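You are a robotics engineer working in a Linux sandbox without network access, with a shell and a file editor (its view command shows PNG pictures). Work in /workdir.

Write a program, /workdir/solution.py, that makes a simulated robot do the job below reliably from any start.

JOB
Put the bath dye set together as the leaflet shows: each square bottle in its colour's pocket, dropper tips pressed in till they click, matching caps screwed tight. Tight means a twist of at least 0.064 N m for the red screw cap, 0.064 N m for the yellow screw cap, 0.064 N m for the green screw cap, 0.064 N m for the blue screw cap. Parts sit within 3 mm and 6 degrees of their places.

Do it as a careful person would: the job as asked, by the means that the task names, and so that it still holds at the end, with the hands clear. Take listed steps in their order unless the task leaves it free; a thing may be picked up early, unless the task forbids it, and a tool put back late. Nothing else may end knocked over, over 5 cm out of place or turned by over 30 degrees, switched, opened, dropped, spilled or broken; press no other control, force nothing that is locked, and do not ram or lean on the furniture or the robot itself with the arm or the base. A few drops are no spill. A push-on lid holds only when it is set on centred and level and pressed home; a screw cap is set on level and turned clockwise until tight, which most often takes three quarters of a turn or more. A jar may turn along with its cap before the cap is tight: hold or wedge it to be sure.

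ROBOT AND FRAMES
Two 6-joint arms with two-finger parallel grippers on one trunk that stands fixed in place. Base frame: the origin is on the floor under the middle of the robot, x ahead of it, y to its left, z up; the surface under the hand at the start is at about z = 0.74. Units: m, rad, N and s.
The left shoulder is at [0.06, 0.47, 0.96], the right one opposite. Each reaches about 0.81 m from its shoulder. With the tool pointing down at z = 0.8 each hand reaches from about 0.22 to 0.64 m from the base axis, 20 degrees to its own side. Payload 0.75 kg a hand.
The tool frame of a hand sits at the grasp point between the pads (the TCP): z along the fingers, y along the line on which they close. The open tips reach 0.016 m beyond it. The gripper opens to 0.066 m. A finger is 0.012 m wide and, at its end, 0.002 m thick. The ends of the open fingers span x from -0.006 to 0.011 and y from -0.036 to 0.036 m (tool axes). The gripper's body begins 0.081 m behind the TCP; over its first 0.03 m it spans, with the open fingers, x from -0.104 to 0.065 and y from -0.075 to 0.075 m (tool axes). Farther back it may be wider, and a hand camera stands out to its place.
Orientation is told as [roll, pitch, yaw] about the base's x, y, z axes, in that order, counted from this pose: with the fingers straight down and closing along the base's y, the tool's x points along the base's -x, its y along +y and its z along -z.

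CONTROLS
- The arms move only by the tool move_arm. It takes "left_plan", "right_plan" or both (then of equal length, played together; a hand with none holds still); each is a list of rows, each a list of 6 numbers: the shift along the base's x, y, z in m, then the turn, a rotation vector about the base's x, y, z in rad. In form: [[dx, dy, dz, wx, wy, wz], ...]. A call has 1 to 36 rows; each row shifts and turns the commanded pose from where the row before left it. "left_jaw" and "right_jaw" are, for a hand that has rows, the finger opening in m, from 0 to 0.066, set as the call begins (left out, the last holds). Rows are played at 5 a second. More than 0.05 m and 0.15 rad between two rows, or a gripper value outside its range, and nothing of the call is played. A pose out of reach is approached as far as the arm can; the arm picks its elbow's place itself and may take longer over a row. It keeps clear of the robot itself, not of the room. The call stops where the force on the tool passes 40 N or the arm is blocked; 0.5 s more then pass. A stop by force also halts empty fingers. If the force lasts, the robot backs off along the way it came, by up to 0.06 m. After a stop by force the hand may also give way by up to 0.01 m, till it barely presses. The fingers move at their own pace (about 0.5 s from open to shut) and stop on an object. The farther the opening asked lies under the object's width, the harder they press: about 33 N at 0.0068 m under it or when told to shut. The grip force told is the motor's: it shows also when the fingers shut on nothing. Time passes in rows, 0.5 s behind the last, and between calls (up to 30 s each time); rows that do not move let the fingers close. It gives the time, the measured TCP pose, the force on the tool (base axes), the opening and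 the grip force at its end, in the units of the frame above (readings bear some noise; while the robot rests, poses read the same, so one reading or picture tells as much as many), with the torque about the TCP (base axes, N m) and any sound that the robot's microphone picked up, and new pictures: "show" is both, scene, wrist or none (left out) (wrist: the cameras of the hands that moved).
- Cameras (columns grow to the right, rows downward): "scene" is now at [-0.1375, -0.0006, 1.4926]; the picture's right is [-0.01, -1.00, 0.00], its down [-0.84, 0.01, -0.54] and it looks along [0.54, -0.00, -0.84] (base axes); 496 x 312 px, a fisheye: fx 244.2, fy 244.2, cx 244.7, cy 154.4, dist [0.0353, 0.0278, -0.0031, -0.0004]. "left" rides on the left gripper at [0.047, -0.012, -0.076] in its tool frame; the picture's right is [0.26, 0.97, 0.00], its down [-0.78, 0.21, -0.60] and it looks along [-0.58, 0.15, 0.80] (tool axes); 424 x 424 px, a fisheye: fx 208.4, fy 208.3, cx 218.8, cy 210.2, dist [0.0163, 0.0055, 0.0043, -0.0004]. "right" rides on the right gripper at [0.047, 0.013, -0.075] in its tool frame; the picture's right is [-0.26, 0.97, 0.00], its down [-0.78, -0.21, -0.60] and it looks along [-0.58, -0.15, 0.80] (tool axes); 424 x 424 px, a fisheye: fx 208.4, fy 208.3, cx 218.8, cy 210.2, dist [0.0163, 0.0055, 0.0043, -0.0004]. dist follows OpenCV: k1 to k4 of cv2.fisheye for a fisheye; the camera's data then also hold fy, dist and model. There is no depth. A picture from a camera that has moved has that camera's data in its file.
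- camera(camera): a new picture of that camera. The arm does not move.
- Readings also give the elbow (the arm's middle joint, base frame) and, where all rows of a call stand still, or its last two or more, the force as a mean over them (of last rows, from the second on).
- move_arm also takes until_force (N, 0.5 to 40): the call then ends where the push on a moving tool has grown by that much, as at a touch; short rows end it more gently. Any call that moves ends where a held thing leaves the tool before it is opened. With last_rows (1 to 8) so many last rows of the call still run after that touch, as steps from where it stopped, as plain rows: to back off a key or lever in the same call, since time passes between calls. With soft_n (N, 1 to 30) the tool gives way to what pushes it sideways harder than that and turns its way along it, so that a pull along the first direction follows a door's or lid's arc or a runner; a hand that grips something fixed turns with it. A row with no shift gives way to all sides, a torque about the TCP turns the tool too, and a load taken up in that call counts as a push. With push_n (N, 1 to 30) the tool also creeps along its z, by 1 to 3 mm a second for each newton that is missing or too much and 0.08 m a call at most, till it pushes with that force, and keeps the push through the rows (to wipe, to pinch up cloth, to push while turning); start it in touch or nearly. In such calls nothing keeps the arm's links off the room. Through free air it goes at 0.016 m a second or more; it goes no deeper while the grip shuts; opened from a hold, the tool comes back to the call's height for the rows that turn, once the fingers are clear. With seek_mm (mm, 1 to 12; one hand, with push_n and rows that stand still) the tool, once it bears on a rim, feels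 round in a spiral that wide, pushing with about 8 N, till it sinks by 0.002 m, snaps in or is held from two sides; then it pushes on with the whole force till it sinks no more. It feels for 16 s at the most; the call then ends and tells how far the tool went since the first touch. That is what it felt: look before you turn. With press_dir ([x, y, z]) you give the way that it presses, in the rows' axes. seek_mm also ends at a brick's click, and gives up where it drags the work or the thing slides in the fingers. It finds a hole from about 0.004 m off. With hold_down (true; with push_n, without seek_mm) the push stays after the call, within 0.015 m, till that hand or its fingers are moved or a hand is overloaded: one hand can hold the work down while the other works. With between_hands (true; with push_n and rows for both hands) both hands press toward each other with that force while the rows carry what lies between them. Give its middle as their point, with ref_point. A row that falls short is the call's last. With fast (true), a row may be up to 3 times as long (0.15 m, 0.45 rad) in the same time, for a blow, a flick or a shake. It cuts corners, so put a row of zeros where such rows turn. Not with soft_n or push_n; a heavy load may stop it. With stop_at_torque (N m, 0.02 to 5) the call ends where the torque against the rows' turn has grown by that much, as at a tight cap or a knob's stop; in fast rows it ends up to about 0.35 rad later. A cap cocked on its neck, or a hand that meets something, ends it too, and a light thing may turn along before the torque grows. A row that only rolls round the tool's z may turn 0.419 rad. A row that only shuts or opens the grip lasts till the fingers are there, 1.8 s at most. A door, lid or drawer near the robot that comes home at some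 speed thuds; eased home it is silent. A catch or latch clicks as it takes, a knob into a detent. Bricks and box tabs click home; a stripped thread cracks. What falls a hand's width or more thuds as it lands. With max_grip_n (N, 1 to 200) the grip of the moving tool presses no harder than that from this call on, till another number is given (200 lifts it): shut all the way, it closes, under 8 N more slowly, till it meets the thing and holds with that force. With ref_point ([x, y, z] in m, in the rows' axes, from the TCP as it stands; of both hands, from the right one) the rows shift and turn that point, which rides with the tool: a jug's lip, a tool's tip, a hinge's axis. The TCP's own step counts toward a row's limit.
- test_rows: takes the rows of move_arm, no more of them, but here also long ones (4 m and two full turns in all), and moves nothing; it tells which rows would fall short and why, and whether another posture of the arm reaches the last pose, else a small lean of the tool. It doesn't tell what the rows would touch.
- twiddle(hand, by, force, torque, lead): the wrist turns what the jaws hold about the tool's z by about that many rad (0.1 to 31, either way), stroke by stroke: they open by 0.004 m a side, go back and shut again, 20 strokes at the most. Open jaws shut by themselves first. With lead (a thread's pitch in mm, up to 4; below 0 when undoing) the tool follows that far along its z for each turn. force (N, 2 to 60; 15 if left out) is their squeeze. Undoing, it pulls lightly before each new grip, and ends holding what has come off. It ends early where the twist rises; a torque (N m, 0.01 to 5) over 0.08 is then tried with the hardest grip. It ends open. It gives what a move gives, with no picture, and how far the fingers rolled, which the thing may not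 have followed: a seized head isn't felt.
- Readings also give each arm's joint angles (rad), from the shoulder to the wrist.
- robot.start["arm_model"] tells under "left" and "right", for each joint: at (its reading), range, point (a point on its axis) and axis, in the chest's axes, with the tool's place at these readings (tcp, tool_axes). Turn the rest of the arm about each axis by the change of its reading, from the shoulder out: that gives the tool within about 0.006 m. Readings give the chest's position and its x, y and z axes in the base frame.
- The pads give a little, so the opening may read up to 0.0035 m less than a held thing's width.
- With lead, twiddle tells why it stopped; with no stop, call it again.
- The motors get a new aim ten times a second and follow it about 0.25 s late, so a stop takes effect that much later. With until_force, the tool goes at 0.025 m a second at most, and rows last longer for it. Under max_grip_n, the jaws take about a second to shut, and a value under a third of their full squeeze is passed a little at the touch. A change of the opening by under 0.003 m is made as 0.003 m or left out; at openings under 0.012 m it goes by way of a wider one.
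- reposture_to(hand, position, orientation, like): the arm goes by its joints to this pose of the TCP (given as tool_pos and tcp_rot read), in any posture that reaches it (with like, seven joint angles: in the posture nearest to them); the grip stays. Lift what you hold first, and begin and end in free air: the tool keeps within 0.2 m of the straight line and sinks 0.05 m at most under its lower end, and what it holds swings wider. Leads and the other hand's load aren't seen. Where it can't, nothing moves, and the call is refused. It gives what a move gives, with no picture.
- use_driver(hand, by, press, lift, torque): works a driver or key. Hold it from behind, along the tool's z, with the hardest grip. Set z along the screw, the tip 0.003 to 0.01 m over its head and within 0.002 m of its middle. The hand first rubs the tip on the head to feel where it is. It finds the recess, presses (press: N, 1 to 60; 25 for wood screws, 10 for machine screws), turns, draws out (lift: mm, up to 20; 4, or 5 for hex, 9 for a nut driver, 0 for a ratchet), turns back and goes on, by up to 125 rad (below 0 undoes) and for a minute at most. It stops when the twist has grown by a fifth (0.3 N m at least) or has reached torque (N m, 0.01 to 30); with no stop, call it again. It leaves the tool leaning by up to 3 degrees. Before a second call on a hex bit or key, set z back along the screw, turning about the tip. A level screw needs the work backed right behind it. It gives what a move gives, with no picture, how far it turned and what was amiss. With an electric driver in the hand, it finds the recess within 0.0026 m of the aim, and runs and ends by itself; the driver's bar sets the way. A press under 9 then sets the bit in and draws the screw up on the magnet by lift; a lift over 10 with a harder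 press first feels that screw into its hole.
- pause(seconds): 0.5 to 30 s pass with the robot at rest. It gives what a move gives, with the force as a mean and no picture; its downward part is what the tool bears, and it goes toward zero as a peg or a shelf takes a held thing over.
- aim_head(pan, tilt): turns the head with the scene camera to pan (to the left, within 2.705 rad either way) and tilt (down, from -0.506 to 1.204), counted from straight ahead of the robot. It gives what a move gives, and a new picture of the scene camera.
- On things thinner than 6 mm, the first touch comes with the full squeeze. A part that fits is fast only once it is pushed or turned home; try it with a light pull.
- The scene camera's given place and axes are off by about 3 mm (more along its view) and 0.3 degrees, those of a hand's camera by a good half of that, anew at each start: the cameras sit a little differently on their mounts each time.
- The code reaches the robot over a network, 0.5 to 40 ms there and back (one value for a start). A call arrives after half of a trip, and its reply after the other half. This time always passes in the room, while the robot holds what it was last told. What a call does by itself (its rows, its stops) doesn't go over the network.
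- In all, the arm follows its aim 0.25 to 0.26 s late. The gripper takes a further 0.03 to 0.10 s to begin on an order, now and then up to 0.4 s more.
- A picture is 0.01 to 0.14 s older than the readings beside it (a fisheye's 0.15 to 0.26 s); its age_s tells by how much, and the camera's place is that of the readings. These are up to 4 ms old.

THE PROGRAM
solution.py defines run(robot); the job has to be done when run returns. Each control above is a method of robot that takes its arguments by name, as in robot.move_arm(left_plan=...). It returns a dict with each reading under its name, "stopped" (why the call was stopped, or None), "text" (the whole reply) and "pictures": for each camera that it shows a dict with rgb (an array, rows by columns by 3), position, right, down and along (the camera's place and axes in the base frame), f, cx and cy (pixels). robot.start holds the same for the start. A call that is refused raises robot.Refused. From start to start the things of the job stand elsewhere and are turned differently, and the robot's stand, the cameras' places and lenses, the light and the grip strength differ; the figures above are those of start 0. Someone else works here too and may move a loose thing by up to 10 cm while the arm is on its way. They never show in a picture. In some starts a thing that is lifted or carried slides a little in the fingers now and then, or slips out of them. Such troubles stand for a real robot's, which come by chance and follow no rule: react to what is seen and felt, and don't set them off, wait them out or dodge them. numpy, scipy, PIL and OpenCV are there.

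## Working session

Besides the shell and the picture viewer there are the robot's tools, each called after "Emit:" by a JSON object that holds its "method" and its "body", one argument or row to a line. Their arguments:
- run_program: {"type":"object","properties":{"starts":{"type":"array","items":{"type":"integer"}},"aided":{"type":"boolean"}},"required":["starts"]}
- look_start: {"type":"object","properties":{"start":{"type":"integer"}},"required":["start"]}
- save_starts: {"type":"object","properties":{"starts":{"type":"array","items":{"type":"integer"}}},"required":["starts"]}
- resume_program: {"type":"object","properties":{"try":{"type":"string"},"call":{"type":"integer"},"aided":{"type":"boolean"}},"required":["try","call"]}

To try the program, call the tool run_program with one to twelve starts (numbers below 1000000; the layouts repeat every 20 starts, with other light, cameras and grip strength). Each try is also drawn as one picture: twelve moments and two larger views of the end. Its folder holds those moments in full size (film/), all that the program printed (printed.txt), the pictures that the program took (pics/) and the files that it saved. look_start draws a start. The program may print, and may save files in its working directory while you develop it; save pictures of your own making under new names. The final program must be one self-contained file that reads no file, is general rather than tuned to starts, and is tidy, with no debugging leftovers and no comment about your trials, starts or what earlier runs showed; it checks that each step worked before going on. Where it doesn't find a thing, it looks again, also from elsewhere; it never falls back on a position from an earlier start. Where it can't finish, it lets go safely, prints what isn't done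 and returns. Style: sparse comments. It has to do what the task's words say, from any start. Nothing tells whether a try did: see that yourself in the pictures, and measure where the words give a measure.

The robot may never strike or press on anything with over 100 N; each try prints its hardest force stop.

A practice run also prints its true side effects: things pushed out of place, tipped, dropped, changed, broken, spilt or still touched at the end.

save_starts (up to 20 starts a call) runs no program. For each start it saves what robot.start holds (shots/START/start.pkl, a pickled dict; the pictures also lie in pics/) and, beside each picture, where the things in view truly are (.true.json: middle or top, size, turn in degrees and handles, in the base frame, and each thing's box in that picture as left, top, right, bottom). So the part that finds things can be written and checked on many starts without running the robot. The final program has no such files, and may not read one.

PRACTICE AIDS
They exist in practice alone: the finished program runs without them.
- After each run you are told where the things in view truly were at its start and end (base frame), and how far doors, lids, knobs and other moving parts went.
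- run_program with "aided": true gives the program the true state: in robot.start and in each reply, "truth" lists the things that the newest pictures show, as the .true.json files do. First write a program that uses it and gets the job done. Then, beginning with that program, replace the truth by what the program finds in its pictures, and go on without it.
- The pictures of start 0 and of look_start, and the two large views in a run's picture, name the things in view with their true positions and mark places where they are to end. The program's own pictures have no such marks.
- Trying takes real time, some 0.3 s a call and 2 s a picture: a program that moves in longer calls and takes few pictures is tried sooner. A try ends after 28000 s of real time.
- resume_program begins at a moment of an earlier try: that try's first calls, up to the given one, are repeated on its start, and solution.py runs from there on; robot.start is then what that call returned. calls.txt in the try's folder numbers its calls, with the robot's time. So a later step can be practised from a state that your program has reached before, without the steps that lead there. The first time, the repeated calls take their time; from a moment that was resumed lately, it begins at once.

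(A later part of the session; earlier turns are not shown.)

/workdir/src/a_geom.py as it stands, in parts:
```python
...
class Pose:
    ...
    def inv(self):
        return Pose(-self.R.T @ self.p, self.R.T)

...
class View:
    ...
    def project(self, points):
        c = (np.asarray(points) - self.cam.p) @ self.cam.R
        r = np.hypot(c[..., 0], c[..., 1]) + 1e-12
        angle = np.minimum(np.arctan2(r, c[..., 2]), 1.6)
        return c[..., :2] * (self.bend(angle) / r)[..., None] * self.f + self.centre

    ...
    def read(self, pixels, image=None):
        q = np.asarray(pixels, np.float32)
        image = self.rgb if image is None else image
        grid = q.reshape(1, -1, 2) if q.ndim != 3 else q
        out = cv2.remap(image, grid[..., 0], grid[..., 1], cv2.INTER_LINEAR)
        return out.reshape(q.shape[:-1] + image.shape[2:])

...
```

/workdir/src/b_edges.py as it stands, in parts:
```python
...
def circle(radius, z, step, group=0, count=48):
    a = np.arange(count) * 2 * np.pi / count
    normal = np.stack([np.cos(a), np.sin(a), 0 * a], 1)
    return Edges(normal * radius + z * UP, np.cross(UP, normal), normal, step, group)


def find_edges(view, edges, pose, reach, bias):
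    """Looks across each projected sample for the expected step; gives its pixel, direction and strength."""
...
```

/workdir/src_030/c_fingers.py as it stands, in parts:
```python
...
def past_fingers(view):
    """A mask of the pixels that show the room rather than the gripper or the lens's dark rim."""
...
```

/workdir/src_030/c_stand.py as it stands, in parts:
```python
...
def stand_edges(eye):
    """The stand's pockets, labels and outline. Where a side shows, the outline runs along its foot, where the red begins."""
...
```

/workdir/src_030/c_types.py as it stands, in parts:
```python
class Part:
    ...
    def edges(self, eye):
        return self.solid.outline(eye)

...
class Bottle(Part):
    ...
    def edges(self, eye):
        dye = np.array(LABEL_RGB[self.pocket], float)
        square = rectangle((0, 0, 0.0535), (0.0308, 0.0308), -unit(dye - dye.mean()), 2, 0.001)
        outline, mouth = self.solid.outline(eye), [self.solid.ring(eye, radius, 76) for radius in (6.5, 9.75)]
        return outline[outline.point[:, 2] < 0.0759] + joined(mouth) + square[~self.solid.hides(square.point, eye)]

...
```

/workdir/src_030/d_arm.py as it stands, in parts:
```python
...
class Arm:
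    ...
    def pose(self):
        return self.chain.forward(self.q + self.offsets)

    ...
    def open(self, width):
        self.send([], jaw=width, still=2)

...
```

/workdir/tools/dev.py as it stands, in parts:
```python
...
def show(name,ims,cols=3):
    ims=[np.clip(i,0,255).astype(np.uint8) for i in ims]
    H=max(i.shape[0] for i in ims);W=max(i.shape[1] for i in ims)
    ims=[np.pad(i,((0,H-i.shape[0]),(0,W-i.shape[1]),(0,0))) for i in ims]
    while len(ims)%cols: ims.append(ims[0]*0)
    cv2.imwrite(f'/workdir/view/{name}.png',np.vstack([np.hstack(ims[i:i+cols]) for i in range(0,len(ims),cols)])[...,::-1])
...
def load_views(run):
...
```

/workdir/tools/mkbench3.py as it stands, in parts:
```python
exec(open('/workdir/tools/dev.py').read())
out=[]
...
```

```bash
cd /workdir && cat > tools/k46.py <<'E'
exec(open('/workdir/tools/dev.py').read())
V,_=load_views('030_start13')
ims=[]
for i in (58,60,62,69):
    v=V[i]; v.free=past_fingers(v)
    f=[f for f in v.fits if f[0]=='stand'][-1]; pose=Pose(f[1],f[2])
    e=stand_edges(pose.inv()(v.cam.p)); found,across,st,seen=find_edges(v,e,pose,2,np.zeros(4))
    im=np.clip(cv2.resize(v.rgb[:300],None,fx=2,fy=2,interpolation=cv2.INTER_CUBIC),0,255).astype(np.uint8)
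    for q,s,k in zip(v.project(pose(e.point)),st,seen):
        if k: cv2.circle(im,tuple(np.round((q+0.25)*2*8).astype(int)),8,(0,255,255) if s>5 else (0,0,0),-1,cv2.LINE_AA,3)
    f=v.fits[-1]; b=Pose(f[1],f[2]); e=Bottle('blue').edges(b.inv()(v.cam.p))
    for q in v.project(b(e.point))[::2]: cv2.circle(im,tuple(np.round((q+0.25)*2*8).astype(int)),6,(255,0,255),-1,cv2.LINE_AA,3)
    ims.append(im)
show('f',ims,2)
E
python3 tools/k46.py
```

```text
(no output)
```

View /workdir/view/f.png

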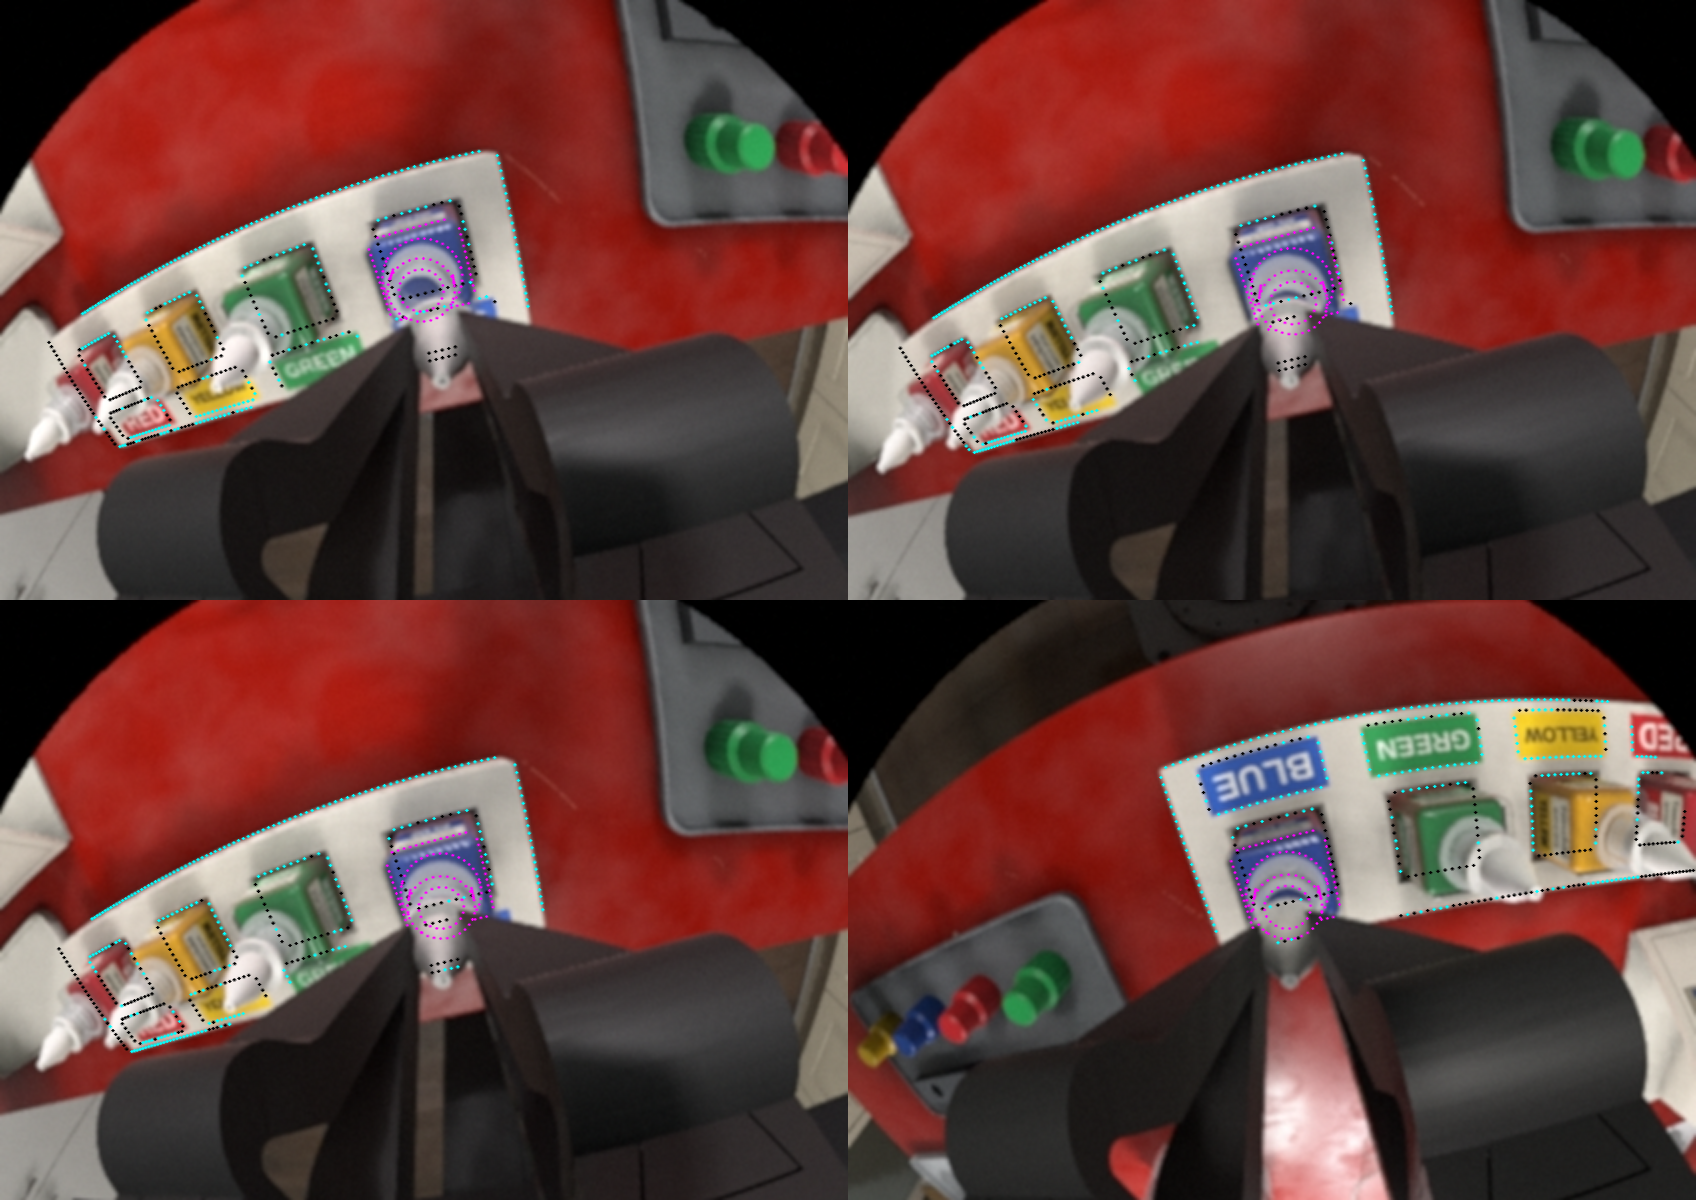

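```bash
cd /workdir && ls && wc -l src/*.py && cat src/a_geom.py src/b_edges.py
```

```text
__pycache__
bench.pkl
bench3.pkl
bench_0.pkl
bench_1.pkl
bench_2.pkl
pics
runs
shots
solution.py
src
src_028
src_029
src_030
start0
tools
view
  157 src/a_geom.py
  136 src/b_edges.py
   37 src/c_fingers.py
   49 src/c_round.py
   78 src/c_stand.py
  117 src/c_types.py
  307 src/d_arm.py
   54 src/e_room.py
  163 src/f_workplace.py
  516 src/g_job.py
 1614 total
"""Assembles the bath dye set: bottles into their pockets, dropper tips pressed in, caps screwed on."""
import itertools
from functools import cached_property

import cv2
import numpy as np
from scipy.spatial.transform import Rotation

UP = np.array([0.0, 0.0, 1.0])
DOWNWARD = np.diag([-1.0, 1.0, -1.0])
TABLE = 0.74
HUES = {"red": (355, 24, 0.33), "yellow": (45, 22, 0.3), "green": (135, 45, 0.2), "blue": (228, 38, 0.17)}  # hue, width, saturation


def turn(w):
    return cv2.Rodrigues(np.asarray(w, float))[0]


def turn_of(R):
    return Rotation.from_matrix(R).as_rotvec()


def yawed(angle):
    return turn([0.0, 0.0, angle])


def yaw_of(R):
    return float(np.arctan2(R[1, 0], R[0, 0]))


def wrap(angle, period=2 * np.pi):
    return (angle + period / 2) % period - period / 2


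def norm(v):
    return float(np.linalg.norm(v))


def ramp(value, zero, one):
    return np.clip((value - zero) / (one - zero), 0, 1)


def unit(v):
    return v / (np.linalg.norm(v, axis=-1, keepdims=True) + 1e-12)


class Pose:
    def __init__(self, p, R=None):
        self.p = np.array(p, float)
        self.R = np.eye(3) if R is None else np.array(R, float)

    def __call__(self, points):
        return np.asarray(points, float) @ self.R.T + self.p

    def __matmul__(self, other):
        return Pose(self(other.p), self.R @ other.R)

    def inv(self):
        return Pose(-self.R.T @ self.p, self.R.T)

    def moved(self, shift, spin=(0, 0, 0)):
        return Pose(self.p + shift, turn(spin) @ self.R)

    def to(self, other):
        return np.r_[other.p - self.p, turn_of(other.R @ self.R.T)]

    def raised(self, height):
        return Pose(self.p + height * UP, self.R)


def squared_up(M):
    u, _, v = np.linalg.svd(np.asarray(M, float))
    return u @ v


class View:
    """A fisheye picture and the pose of its camera."""

    def __init__(self, picture):
        self.rgb = np.asarray(picture["rgb"], np.float32)
        self.f = np.array([picture["f"], picture.get("fy", picture["f"])])
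        self.centre = np.array([picture["cx"], picture["cy"]])
        self.k = np.asarray(picture.get("dist", np.zeros(4)), float)
        axes = np.array([picture["right"], picture["down"], picture["along"]]).T
        self.cam = Pose(picture["position"], squared_up(axes))
        self.free = np.ones(self.rgb.shape[:2], np.float32)
        self.tool = None

    def bend(self, t):
        s = t * t
        return t * (1 + s * (self.k[0] + s * (self.k[1] + s * (self.k[2] + s * self.k[3]))))

    def project(self, points):
        c = (np.asarray(points) - self.cam.p) @ self.cam.R
        r = np.hypot(c[..., 0], c[..., 1]) + 1e-12
        angle = np.minimum(np.arctan2(r, c[..., 2]), 1.6)
        return c[..., :2] * (self.bend(angle) / r)[..., None] * self.f + self.centre

    def rays(self, pixels):
        m = (np.asarray(pixels, float) - self.centre) / self.f
        d = np.hypot(m[..., 0], m[..., 1]) + 1e-12
        grid = np.linspace(0, 1.6, 400)
        t = np.interp(d, self.bend(grid), grid)
        return np.concatenate([m * (np.sin(t) / d)[..., None], np.cos(t)[..., None]], -1) @ self.cam.R.T

    def on_level(self, pixels, z):
        r = self.rays(pixels)
        return self.cam.p + r * ((z - self.cam.p[2]) / r[..., 2])[..., None]

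    def read(self, pixels, image=None):
        q = np.asarray(pixels, np.float32)
        image = self.rgb if image is None else image
        grid = q.reshape(1, -1, 2) if q.ndim != 3 else q
        out = cv2.remap(image, grid[..., 0], grid[..., 1], cv2.INTER_LINEAR)
        return out.reshape(q.shape[:-1] + image.shape[2:])

    def sample(self, points, image=None):
        return self.read(self.project(points), image)

    def hide(self, points):
        """Marks the pixels within the points' outline as showing nothing of use."""
        cv2.fillConvexPoly(self.free, cv2.convexHull(np.round(self.project(points)).astype(np.int32)), 0)

    @cached_property
    def smooth(self):
        return cv2.GaussianBlur(self.rgb, (0, 0), 0.8)

    @cached_property
    def grain(self):
        """The direction across the edges as a doubled angle, of length 1 where they are strong."""
        gx, gy = [cv2.Sobel(self.smooth, cv2.CV_32F, *order) / 8 for order in ((1, 0), (0, 1))]
        xx, xy, yy = (gx * gx).mean(2), (gx * gy).mean(2), (gy * gy).mean(2)
        return np.stack([xx - yy, 2 * xy], -1) / (xx + yy + 2.5 ** 2)[..., None]

    @cached_property
    def likeness(self):
        """How much each pixel looks like each of the colours, like white, and dimmer than something near it."""
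        hue, _, top = np.moveaxis(cv2.cvtColor(self.smooth, cv2.COLOR_RGB2HSV), -1, 0)
        saturation = (top - self.smooth.min(-1)) / (top + 10)
        out = {colour: ramp(saturation, 0.55 * full, full) * ramp(np.abs(wrap(hue - middle, 360)), width + 6, width - 4)
               for colour, (middle, width, full) in HUES.items()}
        low = self.smooth.min(-1)
        dim = ramp(low / (cv2.dilate(low, np.ones((21, 21), np.uint8)) + 1), 0.85, 0.7)
        return {**out, "white": ramp(saturation, 0.45, 0.28) * ramp(top, 55, 105), "dim": dim}


def level_grid(centre, half, step, yaw=0.0):
    """World points of a horizontal raster; columns run along the yawed x, rows along the yawed y."""
    x, y = np.meshgrid(*[np.arange(-round(h / step), round(h / step) + 1) * step for h in half])
    return Pose(centre, yawed(yaw))(np.stack([x, y, 0 * x], -1))



def box(x, y, z, spacing=0.012):
    """Points that fill a box, given its extent along each axis."""
    axes = [np.linspace(low, high, int((high - low) / spacing) + 2) for low, high in (x, y, z)]
    return np.stack(np.meshgrid(*axes), -1).reshape(-1, 3)

BLOWN_OUT = 243


class Edges:
    """Samples on a thing's edges: point, tangent, outward normal, and the colour step expected outward."""

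    def __init__(self, point, tangent, normal, step, group=0):
        self.point, self.tangent, self.normal = point, tangent, normal
        self.step = np.broadcast_to(np.asarray(step, float), point.shape).copy()
        self.group = np.broadcast_to(group, len(point)).copy()

    def fields(self):
        return self.point, self.tangent, self.normal, self.step, self.group

    def __add__(self, other):
        return Edges(*[np.concatenate(pair) for pair in zip(self.fields(), other.fields())])

    def __getitem__(self, keep):
        return Edges(*[f[keep] for f in self.fields()])

    def __len__(self):
        return len(self.point)


def joined(parts):
    return sum(parts[1:], parts[0])


def line(a, b, normal, step, group=0, spacing=0.003):
    a, b = np.array(a, float), np.array(b, float)
    t = np.linspace(0, 1, max(2, int(norm(b - a) / spacing) + 1))[:, None]
    ones = np.ones_like(t)
    return Edges(a + t * (b - a), ones * unit(b - a), ones * np.array(normal, float), step, group)


def rectangle(centre, size, step, group=0, spacing=0.003, trim=0.003):
    sides = []
    for axis in (0, 1):
        along = np.eye(3)[1 - axis] * (size[1 - axis] / 2 - trim)
        for normal in (np.eye(3)[axis], -np.eye(3)[axis]):
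            middle = np.array(centre) + normal * size[axis] / 2
            sides.append(line(middle - along, middle + along, normal, step, group, spacing))
    return joined(sides)


def circle(radius, z, step, group=0, count=48):
    a = np.arange(count) * 2 * np.pi / count
    normal = np.stack([np.cos(a), np.sin(a), 0 * a], 1)
    return Edges(normal * radius + z * UP, np.cross(UP, normal), normal, step, group)


def find_edges(view, edges, pose, reach, bias):
    """Looks across each projected sample for the expected step; gives its pixel, direction and strength."""
    at = view.project(pose(edges.point))
    along = unit(view.project(pose(edges.point + 1e-4 * edges.tangent)) - at)
    across = along[:, ::-1] * [-1, 1]
    outward = view.project(pose(edges.point + 1e-4 * edges.normal)) - at
    across *= np.sign((outward * across).sum(1))[:, None]
    at = at + across * bias[edges.group, None]
    s = np.arange(-reach - 1, reach + 1.01, 0.5)
    track = at[:, None] + across[:, None] * s[:, None]
    profile = sum(view.read(track + k * along[:, None]) for k in (-1, 0, 1)) / 3
    change = (profile[:, 3:] - profile[:, :-3]) / 1.5
    slope = (change * edges.step[:, None]).sum(2)
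    unsigned = ~edges.step.any(1)
    slope[unsigned] = np.linalg.norm(change[unsigned], axis=2) / np.sqrt(3)
    s = (s[3:] + s[:-3]) / 2
    k = np.argmax((slope * np.exp(-0.5 * (s / (reach + 0.5)) ** 2))[:, 1:-1], 1) + 1
    i = np.arange(len(at))
    a, b, c = slope[i, k - 1], slope[i, k], slope[i, k + 1]
    offset = s[k] + 0.25 * np.clip((a - c) / np.minimum(a - 2 * b + c, -1e-6), -2, 2)
    found = at + across * offset[:, None]
    seen = (np.minimum(view.read(at, view.free), view.read(found, view.free)) > 0.9) & (profile.min((1, 2)) < BLOWN_OUT)
    return found, across, np.where((b >= a) & (b >= c), b, 0) * seen, seen


def agreement(view, edges, pose, shifts):
    """How well the picture's edges run along the thing's, for each shift of its pose: 1 at best."""
    if len(shifts) > 1000:
        return np.concatenate([agreement(view, edges, pose, shifts[i:i + 1000]) for i in range(0, len(shifts), 1000)])
    points = pose(edges.point)
    x, y = unit(view.project(pose(edges.point + 1e-4 * edges.tangent)) - view.project(points)).T
    pixels = view.project(points + shifts[:, None])
    free = view.read(pixels, view.free)
    agree = (view.read(pixels, view.grain) * np.stack([y * y - x * x, -2 * x * y], 1)).sum(2)
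    return (agree * free).sum(1) / np.maximum(free.sum(1), 0.6 * len(edges))


def information(sigma):
    return np.diag(1 / np.asarray(sigma, float) ** 2)


def loosened(info, sigma):
    return np.linalg.inv(np.linalg.inv(info + 1e-3 * np.eye(6)) + np.diag(np.asarray(sigma, float) ** 2))


class Fit:
    """A pose found in a picture; info is what that picture tells of it, known includes the prior."""

    def __init__(self, pose, info, known, hits, seen):
        self.pose, self.info, self.known, self.hits, self.seen = pose, info, known, hits, seen
        self.share = hits / max(seen, 1)


def fit_edges(view, model, prior, known, reaches, floor=5.0, start=None, blur=0.45, glare=0.25):
    """Refines a pose so that the edges of model(eye), eye being the camera in the thing's frame, meet the picture's.

    known is the prior's information on shifts along, then turns about, the thing's own axes.
    Each group of edges may lie a little outward or inward, as blur and glare make it.
    """
    pose, bias = start or prior, np.zeros(4)
    weight = np.diag(np.r_[np.zeros(6), np.full(4, 1 / glare ** 2)])
    weight[:6, :6] = known
    for reach in reaches:
        edges = model(pose.inv()(view.cam.p))
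        found, across, strength, seen = find_edges(view, edges, pose, reach, bias)
        use = strength > floor
        if use.sum() < 6:
            return Fit(prior, np.zeros((6, 6)), known, 0, int(seen.sum()))
        point, found, across = edges.point[use], found[use], across[use]
        groups = np.eye(4)[edges.group[use]]
        scale = max(blur, reach / 4)
        for _ in range(3):
            def miss(x):
                return ((view.project((pose @ Pose(x[:3], turn(x[3:])))(point)) - found) * across).sum(1)
            r = miss(np.zeros(6))
            J = np.column_stack([(miss(1e-5 * e) - r) / 1e-5 for e in np.eye(6)] + [groups])
            r = r + groups @ bias
            w = 1 / (1 + (r / scale) ** 2) ** 2 / (2 * scale) ** 2
            away = prior.inv() @ pose
            H = J.T @ (J * w[:, None]) + weight
            x = -np.linalg.solve(H, J.T @ (w * r) + weight @ np.r_[away.p, turn_of(away.R), bias])
            pose, bias = pose @ Pose(x[:3], turn(x[3:6])), bias + x[6:]
    total = np.linalg.inv(np.linalg.inv(H)[:6, :6])
    return Fit(pose, total - known, total, int((np.abs(r) < 1.8 * blur).sum()), int(seen.sum()))
```

```bash
cd /workdir && cat src/d_arm.py
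```

```text
JOINTS = [0, 1, 3, 4, 5, 6]
FINE = [1, 3, 4, 5]
STIFFNESS = np.array([100.0, 320.0, 300.0, 20.0, 85.0, 12.0])
STRAIGHTEST = 0.42
OPEN = 0.066
STILL = [0.0] * 6


class Setback(Exception):
    """A step did not go as planned; it may be tried again."""


class Unfinished(Exception):
    """The job can't be carried on."""


def hand(point, yaw=0.0):
    """The tool at point with its fingers straight down."""
    return Pose(point, yawed(yaw) @ DOWNWARD)


class Chain:
    """Kinematics of one arm, from the robot's arm model."""

    def __init__(self, model, chest):
        self.rest = np.array(model["at"])[JOINTS]
        self.limits = np.array(model["range"])[JOINTS]
        self.points = chest(np.array(model["point"])[JOINTS])
        self.axes = unit(np.array(model["axis"])[JOINTS] @ chest.R.T)
        self.tool = chest @ Pose(model["tcp"], squared_up(np.array(model["tool_axes"]).T))
        self.shoulder = self.points[1]

    def solve(self, q):
        link, axes, points = Pose((0, 0, 0)), [], []
        for axis, point, angle in zip(self.axes, self.points, q - self.rest):
            axes.append(link.R @ axis)
            points.append(link(point))
            R = turn(axis * angle)
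            link = link @ Pose(point - R @ point, R)
        tool = link @ self.tool
        return tool, np.vstack([np.cross(axes, tool.p - np.array(points)).T, np.array(axes).T])

    def forward(self, q):
        return self.solve(q)[0]

    def inverse(self, pose, q):
        q = np.array(q, float)
        for _ in range(25):
            tool, J = self.solve(q)
            miss = tool.to(pose)
            if np.abs(miss).max() < 1e-6:
                break
            step = np.linalg.solve(J.T @ J + 1e-7 * np.eye(6), J.T @ miss)
            q += step * min(1.0, 0.25 / np.abs(step).max())
            q[2] = max(q[2], 0.26)
        return q


class Arm:
    """One arm, commanded in true poses: it allows for the joints' offsets and for their friction.

    A moving joint rests at aim + sag - play * direction; sag and play are learnt from each free move.
    """

    def __init__(self, robot, side):
        self.robot, self.side = robot, side
        self.sign = 1 if side == "left" else -1
        start = robot.start
        chest = Pose(start["chest position"], squared_up(np.array(start["chest axes"]).T))
        self.chain = Chain(start["arm_model"][side], chest)
        self.offsets, self.matched = np.zeros(6), False
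        self.slack = np.column_stack([[0, 0.023, 0.007, 0, -0.001, 0], [0.003, 0.018, 0.007, 0.0035, 0.004, 0.003]])
        self.slack_cov = np.array([np.diag([(0.4 * play) ** 2, (0.25 * play) ** 2]) for play in self.slack[:, 1]])
        self.heard = ""
        self.take(start)
        self.aim, self.aim_q, self.in_step = self.read_pose, self.q.copy(), False
        self.mount = self.read_pose.inv() @ View(start["pictures"][side]).cam
        self.load = self.held = self.width = None

    def take(self, reply):
        self.reply = reply
        R = Rotation.from_euler("xyz", reply[self.side + "_tcp_rot"]).as_matrix() @ DOWNWARD
        self.read_pose = Pose(reply[self.side + "_tool_pos"], R)
        self.q = self.chain.inverse(self.read_pose, np.array(reply[self.side + "_joint angles"])[JOINTS])
        self.gap = reply[self.side + "_finger_gap"]
        self.push, self.twist = reply[self.side + "_force"][2], reply[self.side + "_moment"][2]
        self.heard += reply.get("text", "").partition("heard:")[2].partition("\n")[0]

    @property
    def pose(self):
        return self.chain.forward(self.q + self.offsets)

    @property
    def windup(self):
        """The clockwise twist that the wrist exerts, by how far it trails its aim: steadier than the reading, but with an offset."""
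        return STIFFNESS[5] * self.sign * (self.q[5] - self.aim_q[5])

    def empty(self):
        return self.gap < 0.002

    def grips(self):
        return self.width - 0.0035 < self.gap < self.width + 0.0015

    def joints_for(self, pose, near):
        return self.chain.inverse(pose, near + self.offsets) - self.offsets

    def posture(self, pose):
        """The joint angles for pose, or None where it is out of reach."""
        x, y, _ = pose.p - self.chain.shoulder
        q = np.array([-self.sign * np.arctan2(y, x), 0.5, 1.3, 0.0, 1.35, 0.0])
        q[5] = -self.sign * turn_of(self.chain.forward(q).R.T @ pose.R)[2]
        q = self.joints_for(pose, q)
        q[5] = wrap(q[5])
        low, high = self.chain.limits.T
        fits = q[2] > STRAIGHTEST and (q > low + 0.08).all() and (q < high - 0.08).all()
        return q if fits and norm(self.chain.forward(q + self.offsets).to(pose)) < 1e-4 else None

    def outward(self, point):
        return unit((point - self.chain.shoulder) * [1, 1, 0])

    def distance(self, point):
        return norm((point - self.chain.shoulder)[:2])

    def drawn_in(self, pose):
        """The pose, brought toward the shoulder as far as is needed to reach it."""
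        for back in np.arange(0, 0.1, 0.004):
            if self.posture(pose.moved(-back * self.outward(pose.p))) is not None:
                return pose.moved(-back * self.outward(pose.p))
        return pose

    def admits(self, goal):
        """Whether the robot's own body leaves room for the tool at goal, and a little lower."""
        aims, q = [self.aim], self.q
        for pose in self.route([goal.raised(0.1), goal.raised(-0.006)], 0.05)[::-1][::2][::-1]:
            q = self.joints_for(pose, q)
            aims.append(self.chain.forward(q))
        rows = [a.to(b).tolist() for a, b in zip(aims, aims[1:])]
        return "body" not in self.robot.test_rows(**{self.side + "_plan": rows})["text"]

    def learn(self, before, direction):
        travel = np.abs(self.q - before).max()
        for j in range(6):
            self.slack_cov[j, 0, 0] += 0.001 ** 2 + (0.03 * travel) ** 2
            if direction[j]:
                h = np.array([1.0, -direction[j]])
                spread = self.slack_cov[j] @ h
                gain = spread / (h @ spread + 0.0015 ** 2 + (0.03 * travel) ** 2)
                self.slack[j] += gain * (self.q[j] - self.aim_q[j] - h @ self.slack[j])
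                self.slack_cov[j] -= np.outer(gain, spread)

    def send(self, aims, jaw=None, still=0, **options):
        """Plays the joint aims as rows, split where they are too long for one."""
        rows = []
        for q in aims:
            aim = self.chain.forward(q)
            step = self.aim.to(aim)
            count = int(max(norm(step[:3]) / 0.048, norm(step[3:]) / 0.145)) + 1
            rows += [(step / count).tolist()] * count
            self.aim, self.aim_q = aim, q
        rows = (rows + [STILL] * still) or [STILL]
        if jaw is not None:
            options[self.side + "_jaw"] = float(np.clip(jaw, 0, OPEN))
        for i in range(0, len(rows), 36):
            self.take(self.robot.move_arm(**{self.side + "_plan": rows[i:i + 36]}, **options))
            if self.reply["stopped"] or "out of reach" in self.reply["text"]:
                self.aim, self.aim_q, self.in_step = self.read_pose, self.q.copy(), False
                raise Setback(f"the {self.side} arm was stopped: {self.reply['stopped'] or 'it cannot get there'}")

    def reposture(self, pose):
        """Goes to pose by the joints, after which the commanded pose is known exactly."""
        q = self.posture(pose)
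        aim = self.chain.forward(q)
        angles = Rotation.from_matrix(aim.R @ DOWNWARD).as_euler("xyz")
        self.take(self.robot.reposture_to(hand=self.side, position=aim.p.tolist(), orientation=angles.tolist(),
                                          like=np.insert(q, 2, 0).tolist()))
        self.aim, self.aim_q, self.in_step = aim, q, True

    def follow(self, poses, **options):
        """Goes through the poses in free air."""
        sag, play = self.slack.T
        q, aim, aims, direction = self.q, self.aim_q, [], np.zeros(6)
        for pose in poses:
            goal = self.joints_for(pose, q)
            moving = np.abs(goal - q) > 0.0006
            direction = np.where(moving, np.sign(goal - q), direction)
            taut = np.where(moving, q - sag + play * direction, aim)
            if not aims and np.abs(taut - aim).max() > 0.01 and np.abs(goal - q).max() > 0.01:
                aims.append(taut)
            aim = np.where(moving, goal - sag + play * direction, aim)
            q = np.where(moving, goal, q)
            aims.append(aim)
        before = self.q
        self.send(aims, **options)
        self.learn(before, direction)

    def bear(self, poses, push=0.0, **options):
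        """Goes through the poses in touch with something: yielding to it, or pushing down with that many newtons."""
        q, aims, lead = self.q, [], np.sign(push) * self.slack[:, 1] * np.eye(6)[1] - self.slack[:, 0]
        for pose in poses:
            q = self.joints_for(pose, q)
            aims.append(q + lead - push * self.chain.solve(q)[1][2] / STIFFNESS)
        self.send(aims, **options)

    def route(self, goals, step=0.03):
        """Poses along straight lines through the goals; the wrist rolls the way that its range allows."""
        poses, here, start = [], self.pose, self.q
        for goal in goals:
            end = self.posture(goal)
            way = here.to(goal)
            long_way = end is not None and abs(end[5] - start[5]) > 1.5
            count = int(max(norm(way[:3]) / step, (abs(end[5] - start[5]) if long_way else norm(way[3:])) / 0.13)) + 1
            for t in np.arange(1, count + 1) / count:
                pose = here.moved(way[:3] * t, way[3:] * t)
                poses.append(Pose(pose.p, self.chain.forward(start + t * (end - start) + self.offsets).R) if long_way else pose)
            here, start = goal, start if end is None else end
        return poses

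    def move(self, *goals, step=0.03, **options):
        self.follow(self.route(goals, step), **options)

    def settle(self, goal, within=0.0006, tries=6):
        for _ in range(tries):
            miss = self.pose.to(goal)
            if norm(miss[:2]) < within and abs(miss[2]) < 2 * within and norm(miss[3:]) < 0.012:
                return
            self.move(goal, step=0.006)

    def drag(self, goal):
        """Goes to goal against a steady resistance, aiming beyond it by what the joints give way."""
        lead, slack = np.zeros(3), self.slack.copy()
        for attempt in range(6):
            miss = (goal.p - self.pose.p) * [1, 1, 0]
            if norm(miss) < 0.002:
                return
            lead += 0.8 * miss * min(1.0, 0.008 / norm(miss)) * (attempt > 0)
            self.move(goal.moved(lead), step=0.005)
            self.slack = slack.copy()

    def lower(self, goal, force):
        """Sinks toward goal till it is there or bears on something with that force; gives the height that is left.

        The shoulder does the sinking, while the wrist, which has little friction, keeps the lowest point on its line.
        """
        foot, (sag, play) = self.held(self.load.bottom * UP) if self.load else PAD * UP, self.slack.T
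        shoulder, free, left = max(self.aim_q[1], self.q[1] - sag[1] + play[1]), 2.0, np.inf
        for step in [0.001] + [0.003] * 20:
            tool, J = self.chain.solve(self.q + self.offsets)
            miss = goal(foot) - tool(foot)
            sunk, left = left + miss[2], -miss[2]
            if left < 0.001 or (sunk < 1 and self.push > free + force + (8.0 if sunk > 0.0015 else 0.0)):
                break
            if 0.002 < sunk < 1:
                free = min(self.push, 5.0)
            rates = np.vstack([J[:3] + np.cross(J[3:].T, tool.R @ foot).T, J[5]])[:, FINE]
            change = np.zeros(6)
            change[FINE] = np.linalg.solve(rates, [*miss[:2], -min(left, step), tool.to(goal)[5]])
            aim = self.q + change - sag + play * np.clip(change / 0.001, -1, 1)
            aim[1] = shoulder = shoulder + change[1]
            self.send([aim])
        return left

    def relax(self):
        """Takes the push off the tool and leaves it where it is."""
        self.send([self.q - self.slack[:, 0]])

    def shut(self, force=200):
        self.send([], jaw=0, still=4 if force > 50 else 7, max_grip_n=force)

    def open(self, width):
        self.send([], jaw=width, still=2)

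    def look(self):
        self.take(self.robot.pause(seconds=0.5))
        view = View(self.robot.camera(camera=self.side)["pictures"][self.side])
        view.q, view.gap, view.tool = self.q, self.gap, self.pose
        view.cam = view.tool @ self.mount
        view.free = past_fingers(view)
        return view

    def fit_mount(self, views):
        """Refines the camera's place on the gripper from the open fingers, which stay dark in all the views."""
        view = View({**self.robot.start["pictures"][self.side], "rgb": np.max([v.rgb for v in views], 0)})
        view.cam, edges = self.mount, finger_edges(views[0].gap)
        shifts = box(*[(-0.007, 0.007)] * 3, 0.0008)
        start = Pose(shifts[np.argmax(agreement(view, edges, Pose((0, 0, 0)), shifts))])
        fit = fit_edges(view, lambda _: edges, Pose((0, 0, 0)), information([0.003] * 3 + [0.002] * 3), (3, 2, 2), start=start)
        if fit.share > 0.6:
            self.mount = fit.pose.inv() @ self.mount

    def calibrate(self, sightings, stand):
        """The joint offsets that make all sightings of the level stand agree, its pose then, and the misfit."""
        spread = np.array([0.015, 0.015, 0.015, 0.06, 0.06, 0.06, 0.004, 0.004, 0.001, 0.012])
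        whiten = [np.linalg.cholesky(loosened(info, [3e-4] * 3 + [4e-3] * 3)).T for _, _, info in sightings]

        def miss(x):
            place = stand.moved(x[6:9], x[9] * UP).inv()
            gaps = [place @ self.chain.forward(q + x[:6]) @ self.mount @ seen for q, seen, _ in sightings]
            return np.concatenate([x / spread] + [w @ np.r_[d.p, turn_of(d.R)] for w, d in zip(whiten, gaps)])

        x = np.zeros(10)
        for _ in range(4):
            r = miss(x)
            J = np.column_stack([(miss(x + 1e-6 * e) - r) / 1e-6 for e in np.eye(10)])
            x -= np.linalg.lstsq(J, r, rcond=None)[0]
        return x[:6], stand.moved(x[6:9], x[9] * UP), float(np.abs(miss(x)).max())
```

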